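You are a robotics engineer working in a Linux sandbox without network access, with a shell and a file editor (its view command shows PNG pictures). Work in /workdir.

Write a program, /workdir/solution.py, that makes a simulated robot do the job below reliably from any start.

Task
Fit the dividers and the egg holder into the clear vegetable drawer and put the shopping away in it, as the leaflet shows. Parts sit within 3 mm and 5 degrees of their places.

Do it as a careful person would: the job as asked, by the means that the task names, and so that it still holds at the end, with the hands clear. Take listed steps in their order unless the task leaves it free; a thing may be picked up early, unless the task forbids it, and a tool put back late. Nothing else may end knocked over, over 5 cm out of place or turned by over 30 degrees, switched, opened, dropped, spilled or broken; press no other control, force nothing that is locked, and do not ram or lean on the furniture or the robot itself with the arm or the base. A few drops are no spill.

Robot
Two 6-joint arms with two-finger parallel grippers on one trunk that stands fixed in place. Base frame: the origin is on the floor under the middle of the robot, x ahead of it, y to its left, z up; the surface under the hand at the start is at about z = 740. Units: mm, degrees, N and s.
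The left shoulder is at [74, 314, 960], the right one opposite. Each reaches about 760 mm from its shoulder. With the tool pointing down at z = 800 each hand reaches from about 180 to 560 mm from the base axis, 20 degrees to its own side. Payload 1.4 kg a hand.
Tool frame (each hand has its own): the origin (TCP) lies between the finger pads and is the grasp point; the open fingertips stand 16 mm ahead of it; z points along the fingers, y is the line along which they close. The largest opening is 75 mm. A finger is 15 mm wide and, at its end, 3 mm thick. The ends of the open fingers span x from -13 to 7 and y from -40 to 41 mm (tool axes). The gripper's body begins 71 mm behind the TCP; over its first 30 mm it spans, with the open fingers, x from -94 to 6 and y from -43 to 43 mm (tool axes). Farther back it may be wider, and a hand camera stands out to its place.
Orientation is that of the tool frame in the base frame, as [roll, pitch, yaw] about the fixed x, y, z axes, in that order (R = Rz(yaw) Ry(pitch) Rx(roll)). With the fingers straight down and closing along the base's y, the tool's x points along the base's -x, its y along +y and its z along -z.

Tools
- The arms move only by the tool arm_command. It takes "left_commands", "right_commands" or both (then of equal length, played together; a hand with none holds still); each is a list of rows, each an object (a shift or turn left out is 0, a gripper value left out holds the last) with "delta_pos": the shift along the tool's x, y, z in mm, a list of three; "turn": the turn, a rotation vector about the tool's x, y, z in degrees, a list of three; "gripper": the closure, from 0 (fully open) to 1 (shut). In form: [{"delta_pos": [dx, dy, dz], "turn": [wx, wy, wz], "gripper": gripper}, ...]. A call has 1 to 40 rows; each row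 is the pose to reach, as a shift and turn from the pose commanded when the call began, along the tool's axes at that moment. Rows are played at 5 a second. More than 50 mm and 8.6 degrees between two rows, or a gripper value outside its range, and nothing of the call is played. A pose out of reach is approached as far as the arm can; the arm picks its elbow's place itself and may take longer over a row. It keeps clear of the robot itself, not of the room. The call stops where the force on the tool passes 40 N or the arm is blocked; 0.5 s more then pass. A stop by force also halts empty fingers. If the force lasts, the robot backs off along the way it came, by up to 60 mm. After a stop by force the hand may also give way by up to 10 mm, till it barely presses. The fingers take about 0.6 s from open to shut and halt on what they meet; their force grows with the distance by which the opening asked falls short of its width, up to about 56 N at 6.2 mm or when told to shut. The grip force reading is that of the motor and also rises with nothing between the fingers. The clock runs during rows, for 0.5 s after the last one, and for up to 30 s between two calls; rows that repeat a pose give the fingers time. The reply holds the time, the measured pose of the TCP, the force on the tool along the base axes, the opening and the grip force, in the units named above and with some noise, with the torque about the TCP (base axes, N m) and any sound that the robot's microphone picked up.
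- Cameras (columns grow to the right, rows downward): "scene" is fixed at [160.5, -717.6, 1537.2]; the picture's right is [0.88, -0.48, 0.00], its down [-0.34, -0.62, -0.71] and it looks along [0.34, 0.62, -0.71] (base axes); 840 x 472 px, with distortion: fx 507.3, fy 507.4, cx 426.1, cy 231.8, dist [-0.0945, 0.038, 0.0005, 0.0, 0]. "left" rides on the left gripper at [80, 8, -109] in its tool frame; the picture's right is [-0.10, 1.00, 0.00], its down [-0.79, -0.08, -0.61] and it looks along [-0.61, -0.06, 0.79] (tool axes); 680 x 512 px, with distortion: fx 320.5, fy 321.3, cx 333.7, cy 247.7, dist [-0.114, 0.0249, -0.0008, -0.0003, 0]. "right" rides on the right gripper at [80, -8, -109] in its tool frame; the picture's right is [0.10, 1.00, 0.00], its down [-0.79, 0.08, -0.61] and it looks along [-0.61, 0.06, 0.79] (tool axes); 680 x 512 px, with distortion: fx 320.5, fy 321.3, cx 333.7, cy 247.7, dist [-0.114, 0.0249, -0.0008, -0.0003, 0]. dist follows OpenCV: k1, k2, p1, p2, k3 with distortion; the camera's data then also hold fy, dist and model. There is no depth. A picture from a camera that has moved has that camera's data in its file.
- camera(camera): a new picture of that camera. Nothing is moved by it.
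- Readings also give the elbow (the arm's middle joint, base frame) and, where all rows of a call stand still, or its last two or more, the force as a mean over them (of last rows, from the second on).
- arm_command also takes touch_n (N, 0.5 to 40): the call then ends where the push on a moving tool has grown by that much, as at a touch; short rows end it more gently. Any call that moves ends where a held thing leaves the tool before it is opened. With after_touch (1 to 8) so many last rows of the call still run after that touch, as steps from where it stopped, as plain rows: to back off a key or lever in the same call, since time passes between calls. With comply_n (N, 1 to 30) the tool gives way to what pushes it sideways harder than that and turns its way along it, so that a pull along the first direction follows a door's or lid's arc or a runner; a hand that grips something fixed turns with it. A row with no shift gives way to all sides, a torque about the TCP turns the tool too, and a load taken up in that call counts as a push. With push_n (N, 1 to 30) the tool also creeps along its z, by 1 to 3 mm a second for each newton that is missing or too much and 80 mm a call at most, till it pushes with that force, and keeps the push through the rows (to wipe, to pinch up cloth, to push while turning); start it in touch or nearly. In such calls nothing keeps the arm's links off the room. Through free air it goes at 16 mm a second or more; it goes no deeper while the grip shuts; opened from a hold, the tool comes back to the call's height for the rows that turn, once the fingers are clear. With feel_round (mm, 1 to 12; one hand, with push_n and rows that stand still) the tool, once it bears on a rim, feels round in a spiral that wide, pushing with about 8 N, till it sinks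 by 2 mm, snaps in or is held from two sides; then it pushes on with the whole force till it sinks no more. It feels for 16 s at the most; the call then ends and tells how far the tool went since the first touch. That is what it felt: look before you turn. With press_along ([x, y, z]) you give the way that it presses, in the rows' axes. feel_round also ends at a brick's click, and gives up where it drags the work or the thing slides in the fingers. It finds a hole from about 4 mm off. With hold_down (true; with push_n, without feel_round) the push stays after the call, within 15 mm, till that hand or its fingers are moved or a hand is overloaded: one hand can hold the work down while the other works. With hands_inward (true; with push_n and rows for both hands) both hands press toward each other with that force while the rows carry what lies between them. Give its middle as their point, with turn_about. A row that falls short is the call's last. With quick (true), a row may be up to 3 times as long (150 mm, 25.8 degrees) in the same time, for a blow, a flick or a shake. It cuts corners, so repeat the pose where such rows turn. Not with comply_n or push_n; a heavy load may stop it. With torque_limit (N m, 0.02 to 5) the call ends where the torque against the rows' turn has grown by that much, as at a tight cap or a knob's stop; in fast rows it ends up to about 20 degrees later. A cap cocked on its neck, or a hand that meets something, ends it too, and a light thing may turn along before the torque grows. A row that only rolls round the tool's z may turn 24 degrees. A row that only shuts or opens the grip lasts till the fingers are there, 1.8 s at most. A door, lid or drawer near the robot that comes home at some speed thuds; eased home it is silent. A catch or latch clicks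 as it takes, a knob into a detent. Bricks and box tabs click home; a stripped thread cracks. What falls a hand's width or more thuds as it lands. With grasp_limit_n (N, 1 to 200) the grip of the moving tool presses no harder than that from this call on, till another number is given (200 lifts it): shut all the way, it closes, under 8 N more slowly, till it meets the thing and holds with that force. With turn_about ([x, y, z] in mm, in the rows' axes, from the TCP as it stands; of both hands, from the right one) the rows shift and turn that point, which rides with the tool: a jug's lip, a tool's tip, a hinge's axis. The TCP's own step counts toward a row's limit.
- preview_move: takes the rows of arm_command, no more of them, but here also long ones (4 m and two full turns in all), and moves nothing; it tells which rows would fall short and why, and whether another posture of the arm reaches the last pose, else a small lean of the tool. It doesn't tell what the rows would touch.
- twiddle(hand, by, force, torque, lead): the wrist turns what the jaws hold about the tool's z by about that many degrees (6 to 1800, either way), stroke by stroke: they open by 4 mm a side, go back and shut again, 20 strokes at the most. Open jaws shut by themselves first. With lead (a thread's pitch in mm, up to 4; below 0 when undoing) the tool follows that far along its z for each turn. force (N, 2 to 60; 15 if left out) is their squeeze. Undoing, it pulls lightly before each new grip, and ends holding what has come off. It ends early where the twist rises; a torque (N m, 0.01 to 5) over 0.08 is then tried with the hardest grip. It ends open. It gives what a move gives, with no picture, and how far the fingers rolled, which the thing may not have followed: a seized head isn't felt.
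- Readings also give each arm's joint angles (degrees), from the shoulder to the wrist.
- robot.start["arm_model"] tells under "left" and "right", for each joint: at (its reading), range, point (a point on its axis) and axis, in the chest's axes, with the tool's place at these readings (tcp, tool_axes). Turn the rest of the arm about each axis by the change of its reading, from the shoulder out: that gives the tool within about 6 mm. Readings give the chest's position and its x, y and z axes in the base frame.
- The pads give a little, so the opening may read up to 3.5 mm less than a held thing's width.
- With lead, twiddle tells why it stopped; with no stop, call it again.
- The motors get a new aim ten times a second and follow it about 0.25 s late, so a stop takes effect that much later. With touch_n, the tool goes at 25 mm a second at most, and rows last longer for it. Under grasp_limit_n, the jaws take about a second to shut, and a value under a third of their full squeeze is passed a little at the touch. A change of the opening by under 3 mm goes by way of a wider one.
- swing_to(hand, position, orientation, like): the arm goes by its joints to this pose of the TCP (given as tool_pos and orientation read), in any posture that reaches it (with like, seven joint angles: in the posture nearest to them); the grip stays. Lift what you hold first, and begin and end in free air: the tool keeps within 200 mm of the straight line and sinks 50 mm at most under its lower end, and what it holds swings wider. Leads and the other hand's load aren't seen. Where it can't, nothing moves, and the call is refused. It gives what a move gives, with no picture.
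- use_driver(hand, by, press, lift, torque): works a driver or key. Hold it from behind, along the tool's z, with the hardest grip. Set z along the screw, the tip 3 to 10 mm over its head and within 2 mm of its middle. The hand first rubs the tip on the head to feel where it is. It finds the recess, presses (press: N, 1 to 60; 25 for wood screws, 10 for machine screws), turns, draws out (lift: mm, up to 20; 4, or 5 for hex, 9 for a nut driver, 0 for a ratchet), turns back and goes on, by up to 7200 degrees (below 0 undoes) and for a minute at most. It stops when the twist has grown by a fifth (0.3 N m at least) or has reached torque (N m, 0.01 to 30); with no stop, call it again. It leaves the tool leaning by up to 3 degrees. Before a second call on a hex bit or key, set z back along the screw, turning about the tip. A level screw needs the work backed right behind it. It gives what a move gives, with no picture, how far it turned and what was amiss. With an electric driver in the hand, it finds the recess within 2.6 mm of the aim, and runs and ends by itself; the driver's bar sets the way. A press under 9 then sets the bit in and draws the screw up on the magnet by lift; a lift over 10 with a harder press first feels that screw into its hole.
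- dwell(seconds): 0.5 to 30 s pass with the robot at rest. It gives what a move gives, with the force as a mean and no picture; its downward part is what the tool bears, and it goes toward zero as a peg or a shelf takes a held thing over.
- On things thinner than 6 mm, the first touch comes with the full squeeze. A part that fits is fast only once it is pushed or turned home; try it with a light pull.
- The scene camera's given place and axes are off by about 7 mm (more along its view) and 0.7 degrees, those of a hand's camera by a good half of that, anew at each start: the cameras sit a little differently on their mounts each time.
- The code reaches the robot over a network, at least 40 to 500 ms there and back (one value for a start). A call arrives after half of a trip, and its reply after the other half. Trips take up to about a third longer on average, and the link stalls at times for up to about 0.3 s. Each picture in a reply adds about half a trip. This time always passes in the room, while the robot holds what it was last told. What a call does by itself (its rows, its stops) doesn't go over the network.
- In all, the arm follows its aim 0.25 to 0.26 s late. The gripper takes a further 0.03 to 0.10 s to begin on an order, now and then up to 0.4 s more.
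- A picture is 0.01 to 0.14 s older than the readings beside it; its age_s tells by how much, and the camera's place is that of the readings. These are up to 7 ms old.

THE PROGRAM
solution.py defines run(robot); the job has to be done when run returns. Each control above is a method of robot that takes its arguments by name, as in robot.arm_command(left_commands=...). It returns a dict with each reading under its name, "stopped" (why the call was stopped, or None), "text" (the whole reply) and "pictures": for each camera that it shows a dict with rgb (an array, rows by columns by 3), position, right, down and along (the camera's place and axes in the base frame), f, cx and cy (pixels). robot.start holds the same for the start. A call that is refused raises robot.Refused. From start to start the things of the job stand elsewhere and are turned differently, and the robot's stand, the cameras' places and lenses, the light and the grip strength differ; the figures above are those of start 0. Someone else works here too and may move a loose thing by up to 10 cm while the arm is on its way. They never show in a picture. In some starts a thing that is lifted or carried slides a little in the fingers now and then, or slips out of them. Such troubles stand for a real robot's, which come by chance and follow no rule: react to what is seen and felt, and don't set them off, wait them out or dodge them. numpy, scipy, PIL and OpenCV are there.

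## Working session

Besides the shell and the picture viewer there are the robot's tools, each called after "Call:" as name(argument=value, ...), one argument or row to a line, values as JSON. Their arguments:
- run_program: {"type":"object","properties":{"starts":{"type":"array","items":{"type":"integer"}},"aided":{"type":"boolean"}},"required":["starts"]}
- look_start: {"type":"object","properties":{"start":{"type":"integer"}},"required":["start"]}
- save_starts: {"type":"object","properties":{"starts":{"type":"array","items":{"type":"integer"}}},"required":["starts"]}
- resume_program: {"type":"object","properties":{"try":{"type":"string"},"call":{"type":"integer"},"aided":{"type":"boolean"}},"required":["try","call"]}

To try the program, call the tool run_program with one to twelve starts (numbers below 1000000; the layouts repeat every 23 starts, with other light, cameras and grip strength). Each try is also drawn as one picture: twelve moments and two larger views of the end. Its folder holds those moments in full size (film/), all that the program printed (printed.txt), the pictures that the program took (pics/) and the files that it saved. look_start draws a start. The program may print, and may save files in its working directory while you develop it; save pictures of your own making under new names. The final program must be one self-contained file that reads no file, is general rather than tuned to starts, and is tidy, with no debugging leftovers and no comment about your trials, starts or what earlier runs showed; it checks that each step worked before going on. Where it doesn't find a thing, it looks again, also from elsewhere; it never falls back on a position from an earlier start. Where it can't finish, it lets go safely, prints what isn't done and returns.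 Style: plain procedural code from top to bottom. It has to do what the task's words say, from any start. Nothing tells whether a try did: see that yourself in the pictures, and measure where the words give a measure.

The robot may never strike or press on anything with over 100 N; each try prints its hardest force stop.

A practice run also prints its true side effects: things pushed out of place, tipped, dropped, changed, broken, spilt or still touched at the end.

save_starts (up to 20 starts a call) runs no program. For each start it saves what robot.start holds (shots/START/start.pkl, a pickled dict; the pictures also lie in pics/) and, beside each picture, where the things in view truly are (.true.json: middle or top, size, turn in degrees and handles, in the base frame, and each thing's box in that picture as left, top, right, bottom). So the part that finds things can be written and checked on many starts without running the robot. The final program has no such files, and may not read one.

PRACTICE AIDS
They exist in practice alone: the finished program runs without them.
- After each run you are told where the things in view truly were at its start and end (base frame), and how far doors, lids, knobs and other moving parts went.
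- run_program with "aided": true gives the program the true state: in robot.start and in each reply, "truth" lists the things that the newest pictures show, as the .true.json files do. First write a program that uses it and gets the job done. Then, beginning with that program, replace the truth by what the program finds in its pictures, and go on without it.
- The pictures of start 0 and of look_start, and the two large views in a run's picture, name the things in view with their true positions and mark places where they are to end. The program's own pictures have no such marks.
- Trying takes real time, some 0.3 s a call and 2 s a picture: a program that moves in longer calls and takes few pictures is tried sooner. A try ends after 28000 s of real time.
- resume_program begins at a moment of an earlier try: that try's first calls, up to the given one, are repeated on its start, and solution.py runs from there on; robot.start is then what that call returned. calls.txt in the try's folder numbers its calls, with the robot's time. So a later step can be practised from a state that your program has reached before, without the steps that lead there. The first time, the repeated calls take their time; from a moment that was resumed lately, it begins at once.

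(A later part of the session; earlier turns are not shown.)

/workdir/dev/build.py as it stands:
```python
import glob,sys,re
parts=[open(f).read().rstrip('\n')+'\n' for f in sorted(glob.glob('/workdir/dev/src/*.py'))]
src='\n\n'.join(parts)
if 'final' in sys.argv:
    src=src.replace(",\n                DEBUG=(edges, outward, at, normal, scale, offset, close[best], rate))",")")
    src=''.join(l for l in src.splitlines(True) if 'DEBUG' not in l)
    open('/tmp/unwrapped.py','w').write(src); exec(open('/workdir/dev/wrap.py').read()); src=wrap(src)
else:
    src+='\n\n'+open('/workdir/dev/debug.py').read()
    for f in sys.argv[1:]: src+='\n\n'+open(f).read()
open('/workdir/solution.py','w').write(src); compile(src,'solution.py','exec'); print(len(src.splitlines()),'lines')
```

```bash
cd /workdir; ls dev; ls runs | tail -15
```

```text
all13.sh
ba.pkl
ba.py
ba2.py
ba_finger.py
base0.py
both.sh
build.py
cam.py
close0.pkl
debug.py
ends.py
fake.py
final_a.py
final_b.py
fit0.py
kin.py
lay_0.pkl
lay_1.pkl
lay_10.pkl
lay_13.pkl
lay_17.pkl
lay_2.pkl
lay_20.pkl
lay_3.pkl
lay_6.pkl
lay_7.pkl
lay_8.pkl
lib.py
lint.py
meas0.py
mont.py
moves.py
pics.py
plot.py
poses0.pkl
poses3.pkl
poses7.pkl
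prep.py
prep_006_0.pkl
prep_006_3.pkl
prep_006_7.pkl
prep_007_0.pkl
prep_011_1.pkl
prep_011_10.pkl
prep_011_13.pkl
prep_011_17.pkl
prep_011_2.pkl
prep_011_20.pkl
prep_011_6.pkl
prep_011_8.pkl
raw.py
rectgrip.py
reg.py
reg2.py
reg3.py
reg4.py
regdata.pkl
replay.py
sets.py
sets2.py
show.py
slips.py
src
src_020
src_ctx10_a
src_ctx11_a
src_ctx9_a
src_final_a
src_final_b
sub.py
sum.sh
survey.py
sv_0.pkl
sv_2.pkl
sv_24.pkl
sv_3.pkl
sv_31.pkl
sv_33.pkl
sv_34.pkl
sv_35.pkl
sv_36.pkl
sv_37.pkl
sv_38.pkl
sv_39.pkl
sv_4.pkl
sv_40.pkl
sv_41.pkl
sv_42.pkl
sv_43.pkl
sv_44.pkl
sv_45.pkl
sv_5.pkl
sv_6.pkl
sv_7.pkl
sv_9.pkl
t1.py
t10.py
t11.py
t12.py
t13.py
t14.py
t15.py
t16.py
t17.py
t18.py
t19.py
t2.py
t20.py
t21.py
t22.py
t23.py
t24.py
t25.py
t26.py
t27.py
t28.npy
t28.py
t29.py
t3.py
t30.py
t30_023,025.pkl
t30_026,020.pkl
t31.py
t32.py
t33.py
t34.py
t35.py
t36.py
t37.py
t38.py
t39.py
t4.py
t40.py
t41.py
t42.npy
t42.py
t5.py
t6.py
t7.py
t8.py
t9.py
top_46.pkl
top_47.pkl
top_48.pkl
top_56.pkl
top_66.pkl
trace.py
truth.py
use.py
wrap.py
x_base.py
x_behind.py
x_drop.py
x_fall.py
x_far.py
x_fric.py
x_lay.py
x_pinch.py
x_shove.py
x_sweep.py
031_start208
032_start208
033_start209
033_start210
033_start211
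033_start212
033_start213
033_start214
033_start215
033_start216
033_start217
034_start218
034_start219
034_start232
034_start237
```

```bash
cd /workdir; for r in runs/034_*; do echo == $r; grep "ends of\|SETBACK" $r/debug.txt | cut -c1-200 | head -20; done
```

```text
== runs/034_start218
  ends of egg 1 [np.float64(0.67), np.float64(0.42)] cos -0.22 tilt 96 view 22
SETBACK the egg 1 is not where it was
  ends of egg 1 [np.float64(0.66), np.float64(0.43)] cos -0.23 tilt 97 view 27
  ends of egg 1 [np.float64(0.78), np.float64(0.41)] cos -0.47 tilt 0 view 34
  ends of egg 6 [np.float64(0.64), np.float64(0.48)] cos -0.20 tilt 86 view 43
  ends of egg 6 [np.float64(0.68), np.float64(0.45)] cos -0.47 tilt 0 view 50
  ends of egg 5 [np.float64(0.67), np.float64(0.42)] cos -0.14 tilt 83 view 58
  ends of egg 5 [np.float64(0.73), np.float64(0.47)] cos -0.34 tilt 10 view 66
== runs/034_start219
  ends of egg 4 [np.float64(0.61), np.float64(0.41)] cos -0.15 tilt 84 view 22
  ends of egg 4 [np.float64(0.69), np.float64(0.47)] cos 0.40 tilt 95 view 31
  ends of egg 4 [np.float64(0.63), np.float64(0.42)] cos -0.20 tilt 94 view 38
  ends of egg 4 [np.float64(0.78), np.float64(0.47)] cos -0.48 tilt 0 view 45
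SETBACK there is no room to put the egg 1 down
  ends of egg 2 [np.float64(0.64), np.float64(0.42)] cos -0.10 tilt 85 view 60
  ends of egg 2 [np.float64(0.73), np.float64(0.47)] cos -0.47 tilt 0 view 68
== runs/034_start232
  ends of egg 6 [np.float64(0.7), np.float64(0.45)] cos 0.01 tilt 89 view 24
SETBACK the egg 6 is not where it was
  ends of egg 6 [np.float64(0.7), np.float64(0.41)] cos 0.03 tilt 89 view 29
  ends of egg 6 [np.float64(0.72), np.float64(0.46)] cos -0.47 tilt 0 view 36
  ends of egg 4 [np.float64(0.69), np.float64(0.43)] cos -0.43 tilt 67 view 43
SETBACK the egg 4 is not where it was
  ends of egg 4 [np.float64(0.7), np.float64(0.42)] cos -0.47 tilt 65 view 48
SETBACK the egg 4 is not where it was
  ends of egg 4 [np.float64(0.7), np.float64(0.39)] cos -0.44 tilt 66 view 53
  ends of egg 4 [np.float64(0.65), np.float64(0.5)] cos -0.35 tilt 52 view 61
  ends of egg 4 [np.float64(0.58), np.float64(0.47)] cos -0.48 tilt 0 view 69
  ends of egg 1 [np.float64(0.67), np.float64(0.46)] cos -0.37 tilt 73 view 76
  ends of egg 1 [np.float64(0.72), np.float64(0.52)] cos -0.22 tilt 40 view 84
  ends of egg 1 [np.float64(0.74), np.float64(0.54)] cos -0.47 tilt 0 view 91
== runs/034_start237
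  ends of egg 4 [np.float64(0.67), np.float64(0.42)] cos -0.26 tilt 102 view 22
  ends of egg 4 [np.float64(0.5), np.float64(0.63)] cos -0.46 tilt 0 view 29
  ends of egg 4 [np.float64(0.64), np.float64(0.48)] cos 0.06 tilt 91 view 39
  ends of egg 4 [np.float64(0.67), np.float64(0.42)] cos -0.46 tilt 0 view 49
  ends of egg 3 [np.float64(0.65), np.float64(0.39)] cos 0.08 tilt 89 view 59
  ends of egg 3 [np.float64(0.71), np.float64(0.52)] cos -0.41 tilt 20 view 67
  ends of egg 1 [np.float64(0.62), np.float64(0.43)] cos -0.19 tilt 89 view 77
  ends of egg 1 [np.float64(0.8), np.float64(0.46)] cos -0.55 tilt 23 view 84
```

```bash
cd /workdir; python3 dev/build.py final && python3 dev/lint.py; cp solution.py dev/final_c.py; rm -rf dev/src_final_c; cp -r dev/src dev/src_final_c; grep -n "DEBUG\|truth" solution.py | head; awk 'length>120' solution.py | wc -l; wc -l solution.py; diff dev/final_b.py solution.py
```

```text
2543 lines
long lines Counter({120: 4})
[]
0
2543 solution.py
1512c1512
< def viewpoint(hand, point, distance, others, turn=0.0, roll=0.0, face=None):
---
> def viewpoint(hand, point, distance, others, turn=0.0, roll=0.0, face=None, axis=None):
1516c1516
<     face: the normal of a plate that it should not see edge on."""
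---
>     face: the normal of a plate that it should not see edge on. axis: of a thing that it should not see end on."""
1526a1527,1528
>     if axis is not None:
>         cost += 30 * np.maximum(abs(unit(eyes - point) @ axis) - 0.4, 0)
1964c1966
< def peek(robot, point, distance, turn, hand=None, roll=0.0):
---
> def peek(robot, point, distance, turn, hand=None, **wishes):
1968c1970
<     q = viewpoint(hand, point, distance, robot_balls(OTHER[hand]), turn, roll)
---
>     q = viewpoint(hand, point, distance, robot_balls(OTHER[hand]), turn, **wishes)
1982a1985,2002
> def tell_ends(robot, name, views):
>     """Only a view from its side tells an egg's pointed end from the blunt one. Returns that view, if any."""
>     middle = (where(name) @ middle_of(name))[:3, 3]
>     view = peek(robot, middle, 250, 0, axis=where(name)[:3, 2])
>     if view is None:
>         return []
>     track(view)
>     find([name], views + [view], haunts(name, middle[None], 20), None, True)
>     solids, spread = solids_around(name), adjoint(middle_of(name)) * (3, 3, 3, 8, 8, 0)
>     poses = [where(name), where(name) @ shift(0, 0, 54) @ spin(X, 180.0)]
>     fits = [fit_outline(view, KINDS['egg'], view['pose'], pose, solids, np.zeros(6), spread @ spread.T)
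>             for pose in poses]
>     from_side = abs(unit(middle - view['pose'][:3, 3]) @ poses[0][:3, 2]) < 0.66
>     if from_side and all(fits) and fits[1]['support'] > fits[0]['support'] + 0.04:
>         set_thing(name, None, refine(views + [view], name, poses[1], solids, (9, 9, 0)), [5, 5, 0.3, 0, 0, 0])
>     return [view]
> 
> 
1997a2018,2020
>             thing['has toppled'] = thing.get('has toppled') or is_toppled(name)
>             if sort_of(name) == 'egg' and thing['has toppled']:
>                 views += tell_ends(robot, name, views)
```

Call:
run_program(
  starts=[220,221,222,223,224,225,226,227,228],
)

```text
start 220: the program ran to its end; ended at 1352 s after 702 calls; force stops 0; side effects: none; picture: runs/035_start220/film.png
truly, at the start (base frame, mm): vegetable drawer middle [472.0, -81.0, 782.0], turned -86.0 degrees; long divider middle [297.0, -88.0, 780.0], turned -89.0 degrees; cross divider middle [253.0, 46.0, 780.0], turned -89.0 degrees; cross divider middle [257.0, -224.0, 780.0], turned -89.0 degrees; short divider middle [255.0, -89.0, 780.0], turned -89.0 degrees; egg holder middle [392.0, 222.0, 765.0], turned -4.0 degrees; brown egg middle [502.0, 174.0, 779.0], turned -90.0 degrees; brown egg middle [584.0, 389.0, 768.0], turned -101.0 degrees; brown egg middle [421.0, 387.0, 768.0], turned 131.0 degrees; brown egg middle [568.0, 174.0, 779.0], turned -90.0 degrees; brown egg middle [633.0, 169.0, 768.0], turned -89.0 degrees; brown egg middle [646.0, 322.0, 768.0], turned 149.0 degrees; mandarin middle [654.0, -406.0, 760.0], turned -163.0 degrees; mandarin middle [531.0, -473.0, 760.0], turned -54.0 degrees; mandarin middle [748.0, -546.0, 760.0], turned -138.0 degrees; mandarin middle [511.0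, -599.0, 760.0], turned 121.0 degrees
truly, at the end (base frame, mm): vegetable drawer middle [472.0, -81.0, 782.0], turned -86.0 degrees; long divider middle [521.0, -77.0, 779.0], turned -86.0 degrees; cross divider middle [443.0, -145.0, 779.0], turned -176.0 degrees; cross divider middle [434.0, -20.0, 779.0], turned -176.0 degrees; short divider middle [563.0, -126.0, 779.0], turned -177.0 degrees; egg holder middle [432.0, 42.0, 769.0], turned 94.0 degrees; brown egg middle [383.0, 67.0, 781.0], turned -11.0 degrees; brown egg middle [386.0, 13.0, 781.0], turned 168.0 degrees; brown egg middle [477.0, 72.0, 781.0], turned 139.0 degrees; brown egg middle [478.0, 19.0, 782.0], turned -96.0 degrees; brown egg middle [434.0, 16.0, 782.0], turned -160.0 degrees; brown egg middle [430.0, 71.0, 782.0], turned 65.0 degrees; mandarin middle [477.0, -61.0, 764.0], turned -84.0 degrees; mandarin middle [410.0, -115.0, 764.0], turned 160.0 degrees; mandarin middle [479.0, -112.0, 764.0], turned -124.0 degrees; mandarin middle [397.0, -58.0, 764.0], turned -99.0 degrees
again: the short divider does not go down
again: the short divider does not go down
everything is in its place

start 221: the program ran to its end; ended at 1685 s after 905 calls; force stops 0; side effects: none; picture: runs/035_start221/film.png
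truly, at the start (base frame, mm): vegetable drawer middle [492.0, 29.0, 782.0], turned -87.0 degrees; long divider middle [290.0, 67.0, 780.0], turned -89.0 degrees; cross divider middle [247.0, 201.0, 780.0], turned -89.0 degrees; cross divider middle [249.0, -69.0, 780.0], turned -89.0 degrees; short divider middle [248.0, 66.0, 780.0], turned -89.0 degrees; egg holder middle [362.0, 371.0, 765.0], turned -1.0 degrees; brown egg middle [658.0, 453.0, 768.0], turned 116.0 degrees; brown egg middle [636.0, 280.0, 768.0], turned -172.0 degrees; brown egg middle [338.0, 495.0, 768.0], turned -88.0 degrees; brown egg middle [659.0, 349.0, 768.0], turned -13.0 degrees; brown egg middle [555.0, 376.0, 779.0], turned -94.0 degrees; brown egg middle [510.0, 546.0, 768.0], turned 49.0 degrees; mandarin middle [522.0, -237.0, 760.0], turned -22.0 degrees; mandarin middle [603.0, -216.0, 760.0], turned -12.0 degrees; mandarin middle [614.0, -347.0, 760.0], turned 144.0 degrees; mandarin middle [479.0, -332.0, 760.0], turned -152.0 degrees
truly, at the end (base frame, mm): vegetable drawer middle [492.0, 29.0, 782.0], turned -87.0 degrees; long divider middle [541.0, 34.0, 779.0], turned -87.0 degrees; cross divider middle [464.0, -35.0, 779.0], turned -176.0 degrees; cross divider middle [457.0, 90.0, 779.0], turned 4.0 degrees; short divider middle [581.0, -17.0, 779.0], turned -178.0 degrees; egg holder middle [453.0, 152.0, 769.0], turned -87.0 degrees; brown egg middle [454.0, 126.0, 782.0], turned 17.0 degrees; brown egg middle [499.0, 128.0, 782.0], turned -166.0 degrees; brown egg middle [405.0, 176.0, 781.0], turned -132.0 degrees; brown egg middle [452.0, 179.0, 782.0], turned 73.0 degrees; brown egg middle [498.0, 181.0, 782.0], turned -71.0 degrees; brown egg middle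 [408.0, 122.0, 783.0], turned -61.0 degrees; mandarin middle [425.0, -2.0, 764.0], turned 162.0 degrees; mandarin middle [489.0, 49.0, 764.0], turned 8.0 degrees; mandarin middle [494.0, -1.0, 764.0], turned 157.0 degrees; mandarin middle [421.0, 48.0, 764.0], turned 102.0 degrees
again: the short divider does not go down
again: the short divider does not go down
setback with the egg holder: the egg holder is not where it was
everything is in its place

start 222: the program ran to its end; ended at 1079 s after 670 calls; force stops 0; side effects: none; picture: runs/035_start222/film.png
truly, at the start (base frame, mm): vegetable drawer middle [515.0, -14.0, 782.0], turned -91.0 degrees; long divider middle [331.0, -4.0, 780.0], turned -96.0 degrees; cross divider middle [304.0, 135.0, 780.0], turned -96.0 degrees; cross divider middle [274.0, -133.0, 780.0], turned -96.0 degrees; short divider middle [289.0, 1.0, 780.0], turned -96.0 degrees; egg holder middle [387.0, 326.0, 765.0], turned -179.0 degrees; brown egg middle [647.0, 305.0, 768.0], turned 143.0 degrees; brown egg middle [502.0, 340.0, 779.0], turned -90.0 degrees; brown egg middle [651.0, 394.0, 768.0], turned 44.0 degrees; brown egg middle [568.0, 274.0, 779.0], turned -90.0 degrees; brown egg middle [523.0, 482.0, 768.0], turned 166.0 degrees; brown egg middle [404.0, 454.0, 768.0], turned 103.0 degrees; mandarin middle [609.0, -547.0, 760.0], turned -42.0 degrees; mandarin middle [635.0, -329.0, 760.0], turned -125.0 degrees; mandarin middle [489.0, -284.0, 760.0], turned -177.0 degrees; mandarin middle [327.0, -498.0, 760.0], turned 152.0 degrees
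truly, at the end (base frame, mm): vegetable drawer middle [515.0, -14.0, 782.0], turned -91.0 degrees; long divider middle [563.0, -16.0, 779.0], turned -91.0 degrees; cross divider middle [485.0, 49.0, 779.0], turned -2.0 degrees; cross divider middle [481.0, -75.0, 779.0], turned 178.0 degrees; short divider middle [601.0, -68.0, 779.0], turned 180.0 degrees; egg holder middle [487.0, 112.0, 769.0], turned 89.0 degrees; brown egg middle [487.0, 139.0, 782.0], turned -166.0 degrees; brown egg middle [534.0, 137.0, 783.0], turned -62.0 degrees; brown egg middle [486.0, 84.0, 781.0], turned -46.0 degrees; brown egg middle [439.0, 86.0, 781.0], turned 164.0 degrees; brown egg middle [531.0, 85.0, 782.0], turned 109.0 degrees; brown egg middle [440.0, 140.0, 782.0], turned 134.0 degrees; mandarin middle [515.0, -36.0, 764.0], turned -34.0 degrees; mandarin middle [451.0, 16.0, 764.0], turned -47.0 degrees; mandarin middle [448.0, -38.0, 764.0], turned -37.0 degrees; mandarin middle [523.0, 18.0, 764.0], turned -50.0 degrees
everything is in its place

start 223: the program ran to its end; ended at 1032 s after 598 calls; force stops 0; side effects: none; picture: runs/035_start223/film.png
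truly, at the start (base frame, mm): vegetable drawer middle [494.0, -110.0, 782.0], turned -90.0 degrees; long divider middle [303.0, -96.0, 780.0], turned -86.0 degrees; cross divider middle [251.0, 36.0, 780.0], turned -86.0 degrees; cross divider middle [271.0, -234.0, 780.0], turned -86.0 degrees; short divider middle [261.0, -99.0, 780.0], turned -86.0 degrees; egg holder middle [385.0, 240.0, 765.0], turned 0.0 degrees; brown egg middle [635.0, 299.0, 768.0], turned 99.0 degrees; brown egg middle [375.0, 351.0, 768.0], turned 104.0 degrees; brown egg middle [514.0, 378.0, 768.0], turned 77.0 degrees; brown egg middle [560.0, 163.0, 779.0], turned -88.0 degrees; brown egg middle [665.0, 200.0, 768.0], turned -97.0 degrees; brown egg middle [416.0, 126.0, 768.0], turned 95.0 degrees; mandarin middle [399.0, -405.0, 760.0], turned -103.0 degrees; mandarin middle [716.0, -485.0, 760.0], turned -162.0 degrees; mandarin middle [541.0, -350.0, 760.0], turned 4.0 degrees; mandarin middle [574.0, -576.0, 760.0], turned 16.0 degrees
truly, at the end (base frame, mm): vegetable drawer middle [494.0, -109.0, 782.0], turned -90.0 degrees; long divider middle [543.0, -109.0, 779.0], turned -90.0 degrees; cross divider middle [462.0, -172.0, 779.0], turned -180.0 degrees; cross divider middle [462.0, -46.0, 779.0], turned 180.0 degrees; short divider middle [582.0, -160.0, 779.0], turned -179.0 degrees; egg holder middle [461.0, 15.0, 769.0], turned 91.0 degrees; brown egg middle [461.0, 43.0, 782.0], turned 135.0 degrees; brown egg middle [414.0, 42.0, 781.0], turned 135.0 degrees; brown egg middle [508.0, -12.0, 782.0], turned 43.0 degrees; brown egg middle [414.0, -12.0, 783.0], turned -179.0 degrees; brown egg middle [462.0, -11.0, 782.0], turned -174.0 degrees; brown egg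 middle [508.0, 43.0, 783.0], turned 178.0 degrees; mandarin middle [498.0, -141.0, 764.0], turned -33.0 degrees; mandarin middle [501.0, -90.0, 764.0], turned -83.0 degrees; mandarin middle [431.0, -138.0, 764.0], turned -166.0 degrees; mandarin middle [428.0, -80.0, 764.0], turned 116.0 degrees
setback with the egg: the left arm stopped: stopped in row 10 (left hand): the held thing left the tool; the commanded pose is now the measured one
setback with the bottle: the right arm stopped: stopped in row 6 (right hand): the held thing left the tool; the commanded pose is now the measured one
everything is in its place

start 224: the program ran to its end; ended at 1293 s after 632 calls; force stops 0; side effects: none; picture: runs/035_start224/film.png
truly, at the start (base frame, mm): vegetable drawer middle [465.0, -144.0, 782.0], turned -88.0 degrees; long divider middle [289.0, -151.0, 780.0], turned -91.0 degrees; cross divider middle [248.0, -15.0, 780.0], turned -91.0 degrees; cross divider middle [245.0, -285.0, 780.0], turned -91.0 degrees; short divider middle [247.0, -150.0, 780.0], turned -91.0 degrees; egg holder middle [386.0, 185.0, 765.0], turned 2.0 degrees; brown egg middle [487.0, 125.0, 779.0], turned -90.0 degrees; brown egg middle [661.0, 136.0, 768.0], turned 3.0 degrees; brown egg middle [486.0, 352.0, 768.0], turned 11.0 degrees; brown egg middle [553.0, 125.0, 779.0], turned -90.0 degrees; brown egg middle [640.0, 317.0, 768.0], turned -169.0 degrees; brown egg middle [643.0, 203.0, 768.0], turned 87.0 degrees; mandarin middle [393.0, -394.0, 760.0], turned 179.0 degrees; mandarin middle [664.0, -544.0, 760.0], turned 15.0 degrees; mandarin middle [587.0, -426.0, 760.0], turned -1.0 degrees; mandarin middle [387.0, -636.0, 760.0], turned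 161.0 degrees
truly, at the end (base frame, mm): vegetable drawer middle [465.0, -142.0, 782.0], turned -88.0 degrees; long divider middle [513.0, -142.0, 779.0], turned -88.0 degrees; cross divider middle [435.0, -206.0, 779.0], turned -179.0 degrees; cross divider middle [430.0, -82.0, 779.0], turned 1.0 degrees; short divider middle [554.0, -192.0, 779.0], turned -177.0 degrees; egg holder middle [429.0, -18.0, 769.0], turned 92.0 degrees; brown egg middle [381.0, 8.0, 782.0], turned 17.0 degrees; brown egg middle [430.0, -45.0, 781.0], turned -43.0 degrees; brown egg middle [473.0, 9.0, 782.0], turned 42.0 degrees; brown egg middle [382.0, -47.0, 781.0], turned -163.0 degrees; brown egg middle [479.0, -45.0, 777.0], turned 127.0 degrees; brown egg middle [429.0, 10.0, 782.0], turned 23.0 degrees; mandarin middle [403.0, -176.0, 764.0], turned 2.0 degrees; mandarin middle [398.0, -121.0, 764.0], turned 137.0 degrees; mandarin middle [469.0, -168.0, 764.0], turned -57.0 degrees; mandarin middle [465.0, -115.0, 764.0], turned -146.0 degrees
setback with the egg: the egg 3 is not where it was
everything is in its place

start 225: the program ran to its end; ended at 1112 s after 651 calls; force stops 0; side effects: none; picture: runs/035_start225/film.png
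truly, at the start (base frame, mm): vegetable drawer middle [530.0, 28.0, 782.0], turned -91.0 degrees; long divider middle [349.0, 10.0, 780.0], turned -91.0 degrees; cross divider middle [309.0, 145.0, 780.0], turned -91.0 degrees; cross divider middle [304.0, -125.0, 780.0], turned -91.0 degrees; short divider middle [307.0, 10.0, 780.0], turned -91.0 degrees; egg holder middle [450.0, 352.0, 765.0], turned 2.0 degrees; brown egg middle [552.0, 274.0, 779.0], turned -90.0 degrees; brown egg middle [521.0, 484.0, 768.0], turned 47.0 degrees; brown egg middle [552.0, 406.0, 779.0], turned -90.0 degrees; brown egg middle [640.0, 499.0, 768.0], turned 100.0 degrees; brown egg middle [704.0, 254.0, 768.0], turned -168.0 degrees; brown egg middle [717.0, 361.0, 768.0], turned -52.0 degrees; mandarin middle [523.0, -394.0, 760.0], turned -61.0 degrees; mandarin middle [669.0, -331.0, 760.0], turned -1.0 degrees; mandarin middle [518.0, -245.0, 760.0], turned 1.0 degrees; mandarin middle [650.0, -503.0, 760.0], turned -57.0 degrees
truly, at the end (base frame, mm): vegetable drawer middle [529.0, 29.0, 782.0], turned -91.0 degrees; long divider middle [578.0, 28.0, 779.0], turned -91.0 degrees; cross divider middle [495.0, -32.0, 779.0], turned 179.0 degrees; cross divider middle [499.0, 92.0, 779.0], turned -2.0 degrees; short divider middle [616.0, -25.0, 779.0], turned 179.0 degrees; egg holder middle [500.0, 156.0, 769.0], turned -93.0 degrees; brown egg middle [454.0, 186.0, 783.0], turned -29.0 degrees; brown egg middle [545.0, 128.0, 782.0], turned -9.0 degrees; brown egg middle [452.0, 131.0, 783.0], turned 176.0 degrees; brown egg middle [502.0, 183.0, 781.0], turned 161.0 degrees; brown egg middle [548.0, 181.0, 782.0], turned -136.0 degrees; brown egg middle [499.0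, 129.0, 782.0], turned -166.0 degrees; mandarin middle [526.0, -2.0, 764.0], turned -14.0 degrees; mandarin middle [460.0, 59.0, 764.0], turned 104.0 degrees; mandarin middle [461.0, 5.0, 764.0], turned 129.0 degrees; mandarin middle [531.0, 49.0, 764.0], turned 19.0 degrees
everything is in its place

start 226: the program ran to its end; ended at 1789 s after 1050 calls; force stops 0; side effects: none; picture: runs/035_start226/film.png
truly, at the start (base frame, mm): vegetable drawer middle [512.0, 53.0, 782.0], turned -90.0 degrees; long divider middle [347.0, 37.0, 780.0], turned -90.0 degrees; cross divider middle [304.0, 172.0, 780.0], turned -90.0 degrees; cross divider middle [306.0, -98.0, 780.0], turned -90.0 degrees; short divider middle [305.0, 37.0, 780.0], turned -90.0 degrees; egg holder middle [436.0, 381.0, 765.0], turned -3.0 degrees; brown egg middle [551.0, 321.0, 779.0], turned -88.0 degrees; brown egg middle [664.0, 535.0, 768.0], turned 36.0 degrees; brown egg middle [451.0, 522.0, 768.0], turned 18.0 degrees; brown egg middle [617.0, 323.0, 779.0], turned -88.0 degrees; brown egg middle [691.0, 321.0, 768.0], turned 54.0 degrees; brown egg middle [703.0, 455.0, 768.0], turned -142.0 degrees; mandarin middle [651.0, -498.0, 760.0], turned -158.0 degrees; mandarin middle [539.0, -385.0, 760.0], turned -174.0 degrees; mandarin middle [517.0, -233.0, 760.0], turned -11.0 degrees; mandarin middle [645.0, -222.0, 760.0], turned -87.0 degrees
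truly, at the end (base frame, mm): vegetable drawer middle [512.0, 54.0, 782.0], turned -90.0 degrees; long divider middle [561.0, 56.0, 779.0], turned -90.0 degrees; cross divider middle [480.0, -8.0, 779.0], turned 1.0 degrees; cross divider middle [480.0, 117.0, 779.0], turned 1.0 degrees; short divider middle [599.0, 4.0, 779.0], turned -1.0 degrees; egg holder middle [479.0, 180.0, 769.0], turned -90.0 degrees; brown egg middle [432.0, 207.0, 781.0], turned 15.0 degrees; brown egg middle [480.0, 206.0, 782.0], turned 102.0 degrees; brown egg middle [526.0, 207.0, 781.0], turned 15.0 degrees; brown egg middle [432.0, 153.0, 781.0], turned 164.0 degrees; brown egg middle [526.0, 154.0, 782.0], turned 17.0 degrees; brown egg middle [480.0, 153.0, 782.0], turned 106.0 degrees; mandarin middle [512.0, 77.0, 764.0], turned -59.0 degrees; mandarin middle [511.0, 26.0, 764.0], turned -124.0 degrees; mandarin middle [443.0, 88.0, 764.0], turned -10.0 degrees; mandarin middle [446.0, 29.0, 763.0], turned 173.0 degrees
again: the cross divider 1 does not go down
setback with the mandarin: the right arm stopped: stopped in row 10 (right hand): the held thing left the tool; the commanded pose is now the measured one
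setback with the mandarin: the mandarin 1 is not where it was
everything is in its place

start 227: the program ran to its end; ended at 1163 s after 692 calls; force stops 0; side effects: none; picture: runs/035_start227/film.png
truly, at the start (base frame, mm): vegetable drawer middle [540.0, -145.0, 782.0], turned -87.0 degrees; long divider middle [359.0, -179.0, 780.0], turned -88.0 degrees; cross divider middle [312.0, -46.0, 780.0], turned -88.0 degrees; cross divider middle [322.0, -315.0, 780.0], turned -88.0 degrees; short divider middle [317.0, -180.0, 780.0], turned -88.0 degrees; egg holder middle [418.0, 163.0, 765.0], turned 0.0 degrees; brown egg middle [693.0, 169.0, 768.0], turned 73.0 degrees; brown egg middle [668.0, 342.0, 768.0], turned 158.0 degrees; brown egg middle [467.0, 340.0, 768.0], turned -176.0 degrees; brown egg middle [608.0, 101.0, 779.0], turned -89.0 degrees; brown egg middle [699.0, 242.0, 768.0], turned -65.0 degrees; brown egg middle [555.0, 349.0, 768.0], turned -161.0 degrees; mandarin middle [549.0, -641.0, 760.0], turned -15.0 degrees; mandarin middle [666.0, -607.0, 760.0], turned 110.0 degrees; mandarin middle [534.0, -424.0, 760.0], turned 101.0 degrees; mandarin middle [779.0, -456.0, 760.0], turned -103.0 degrees
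truly, at the end (base frame, mm): vegetable drawer middle [540.0, -144.0, 782.0], turned -87.0 degrees; long divider middle [588.0, -142.0, 779.0], turned -87.0 degrees; cross divider middle [509.0, -208.0, 779.0], turned -177.0 degrees; cross divider middle [505.0, -83.0, 779.0], turned 2.0 degrees; short divider middle [630.0, -192.0, 779.0], turned -177.0 degrees; egg holder middle [502.0, -21.0, 769.0], turned 93.0 degrees; brown egg middle [504.0, -48.0, 782.0], turned -11.0 degrees; brown egg middle [456.0, -50.0, 783.0], turned 60.0 degrees; brown egg middle [454.0, 4.0, 781.0], turned -132.0 degrees; brown egg middle [548.0, 8.0, 781.0], turned -72.0 degrees; brown egg middle [549.0, -46.0, 782.0], turned -75.0 degrees; brown egg middle [501.0, 7.0, 782.0], turned 107.0 degrees; mandarin middle [471.0, -121.0, 764.0], turned 98.0 degrees; mandarin middle [544.0, -121.0, 764.0], turned -155.0 degrees; mandarin middle [479.0, -175.0, 764.0], turned -56.0 degrees; mandarin middle [546.0, -174.0, 764.0], turned -170.0 degrees
everything is in its place

start 228: the program ran to its end; ended at 2938 s after 1710 calls; force stops 1, the hardest at 40 N; side effects: vd cake on the floor; picture: runs/035_start228/film.png
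truly, at the start (base frame, mm): vegetable drawer middle [537.0, 56.0, 782.0], turned -87.0 degrees; long divider middle [361.0, 53.0, 780.0], turned -93.0 degrees; cross divider middle [326.0, 190.0, 780.0], turned -93.0 degrees; cross divider middle [312.0, -79.0, 780.0], turned -93.0 degrees; short divider middle [319.0, 55.0, 780.0], turned -93.0 degrees; egg holder middle [436.0, 529.0, 765.0], turned -169.0 degrees; brown egg middle [549.0, 309.0, 779.0], turned -91.0 degrees; brown egg middle [689.0, 313.0, 768.0], turned -170.0 degrees; brown egg middle [445.0, 348.0, 768.0], turned -64.0 degrees; brown egg middle [610.0, 532.0, 768.0], turned 104.0 degrees; brown egg middle [694.0, 461.0, 768.0], turned 174.0 degrees; brown egg middle [617.0, 440.0, 779.0], turned -91.0 degrees; mandarin middle [662.0, -197.0, 760.0], turned 5.0 degrees; mandarin middle [581.0, -243.0, 760.0], turned -77.0 degrees; mandarin middle [731.0, -317.0, 760.0], turned -170.0 degrees; mandarin middle [276.0, -223.0, 760.0], turned 171.0 degrees
truly, at the end (base frame, mm): vegetable drawer middle [429.0, -172.0, 782.0], turned -108.0 degrees; long divider middle [476.0, -187.0, 779.0], turned -108.0 degrees; cross divider middle [382.0, -223.0, 779.0], turned -17.0 degrees; cross divider middle [420.0, -103.0, 779.0], turned -17.0 degrees; short divider middle [496.0, -248.0, 779.0], turned -19.0 degrees; egg holder middle [437.0, -42.0, 769.0], turned 72.0 degrees; brown egg middle [400.0, -2.0, 781.0], turned -3.0 degrees; brown egg middle [474.0, -82.0, 775.0], turned 88.0 degrees; brown egg middle [384.0, -53.0, 781.0], turned -123.0 degrees; brown egg middle [445.0, -16.0, 781.0], turned 147.0 degrees; brown egg middle [429.0, -67.0, 781.0], turned 57.0 degrees; brown egg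 middle [490.0, -30.0, 781.0], turned -93.0 degrees; mandarin middle [356.0, -179.0, 764.0], turned -34.0 degrees; mandarin middle [403.0, -199.0, 764.0], turned -98.0 degrees; mandarin middle [433.0, -151.0, 764.0], turned -125.0 degrees; mandarin middle [266.0, -221.0, 760.0], turned 173.0 degrees
arin: the fingers met something on their way to the mandarin 3
setback with the mandarin: the fingers met something on their way to the mandarin 3
setback with the mandarin: the left arm stopped: stopped in row 6 (left hand): the force on the tool passed its limit at 40 N (the readings are from after the stop); the commanded pose is now the measured one
setback with the rice cake: not where it was: drawer, rice cake 2
setback with the rice cake: not where it was: drawer
setback with the rice cake: the rice cake 1 is not where it was
setback with the rice cake: the rice cake 2 has left the fingers
setback with the rice cake: the fingers met something on their way to the rice cake 1
setback with the rice cake: the fingers met something on their way to the rice cake 1
setback with the rice cake: the fingers met something on their way to the rice cake 1
setback with the rice cake: the fingers met something on their way to the rice cake 1
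setback with the rice cake: the fingers met something on their way to the rice cake 1
again: the radish 1 does not go down
again: the radish 1 does not go down
setback with the radish: the radish 1 does not go down
again: the radish 1 does not go down
again: the radish 1 does not go down
setback with the radish: the radish 1 does not go down
again: the radish 1 does not go down
again: the radish 1 does not go down
setback with the radish: the radish 1 does not go down
again: the radish 1 does not go down
again: the radish 1 does not go down
setback with the radish: the radish 1 does not go down
again: the radish 1 does not go down
again: the radish 1 does not go down
setback with the radish: the radish 1 does not go down
again: the radish 1 does not go down
again: the radish 1 does not go down
setback with the radish: the radish 1 does not go down
again: the radish 1 does not go down
again: the radish 1 does not go down
setback with the radish: the radish 1 does not go down
again: the radish 1 does not go down
again: the radish 1 does not go down
setback with the radish: the radish 1 does not go down
again: the radish 1 does not go down
again: the radish 1 does not go down
setback with the radish: the radish 1 does not go down
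again: the radish 1 does not go down
again: the radish 1 does not go down
given up: the radish 1 does not go down
again: the radish 1 does not go down
again: the radish 1 does not go down
given up: the radish 1 does not go down
not done: mandarin 3, rice cake 1, rice cake 2, radish 1, bottle 1, bottle 2
```

```bash
cd /workdir; head -20 runs/035_start228/printed.txt | cut -c1-250; ls runs/035_start228 runs/035_start228/pics | head -30; ls runs/035_start228/pics | wc -l; wc -l runs/035_start228/calls.txt
```

```text
again: the long divider does not go down
again: the long divider does not go down
setback with the egg: the egg 3 is not where it was
setback with the egg: the egg 3 is not where it was
setback with the egg: the egg 3 is not where it was
setback with the mandarin: the fingers met something on their way to the mandarin 3
setback with the mandarin: the fingers met something on their way to the mandarin 3
setback with the mandarin: the fingers met something on their way to the mandarin 3
setback with the mandarin: the fingers met something on their way to the mandarin 3
setback with the mandarin: the fingers met something on their way to the mandarin 3
setback with the mandarin: the fingers met something on their way to the mandarin 3
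setback with the mandarin: the fingers met something on their way to the mandarin 3
setback with the mandarin: the fingers met something on their way to the mandarin 3
setback with the mandarin: the left arm stopped: stopped in row 6 (left hand): the force on the tool passed its limit at 40 N (the readings are from after the stop); the commanded pose is now the measured one
setback with the rice cake: not where it was: drawer, rice cake 2
setback with the rice cake: not where it was: drawer
setback with the rice cake: the rice cake 1 is not where it was
setback with the rice cake: the rice cake 2 has left the fingers
setback with the rice cake: the fingers met something on their way to the rice cake 1
setback with the rice cake: the fingers met something on their way to the rice cake 1
runs/035_start228:
calls.txt
film
film.png
pics
printed.txt
solution.py

runs/035_start228/pics:
000_left.json
000_left.png
000_right.json
000_right.png
000_scene.json
000_scene.png
007_left.json
007_left.png
011_left.json
011_left.png
014_left.json
014_left.png
018_left.json
018_left.png
021_left.json
021_left.png
025_left.json
025_left.png
028_left.json
028_left.png
032_left.json
978
1710 runs/035_start228/calls.txt
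```

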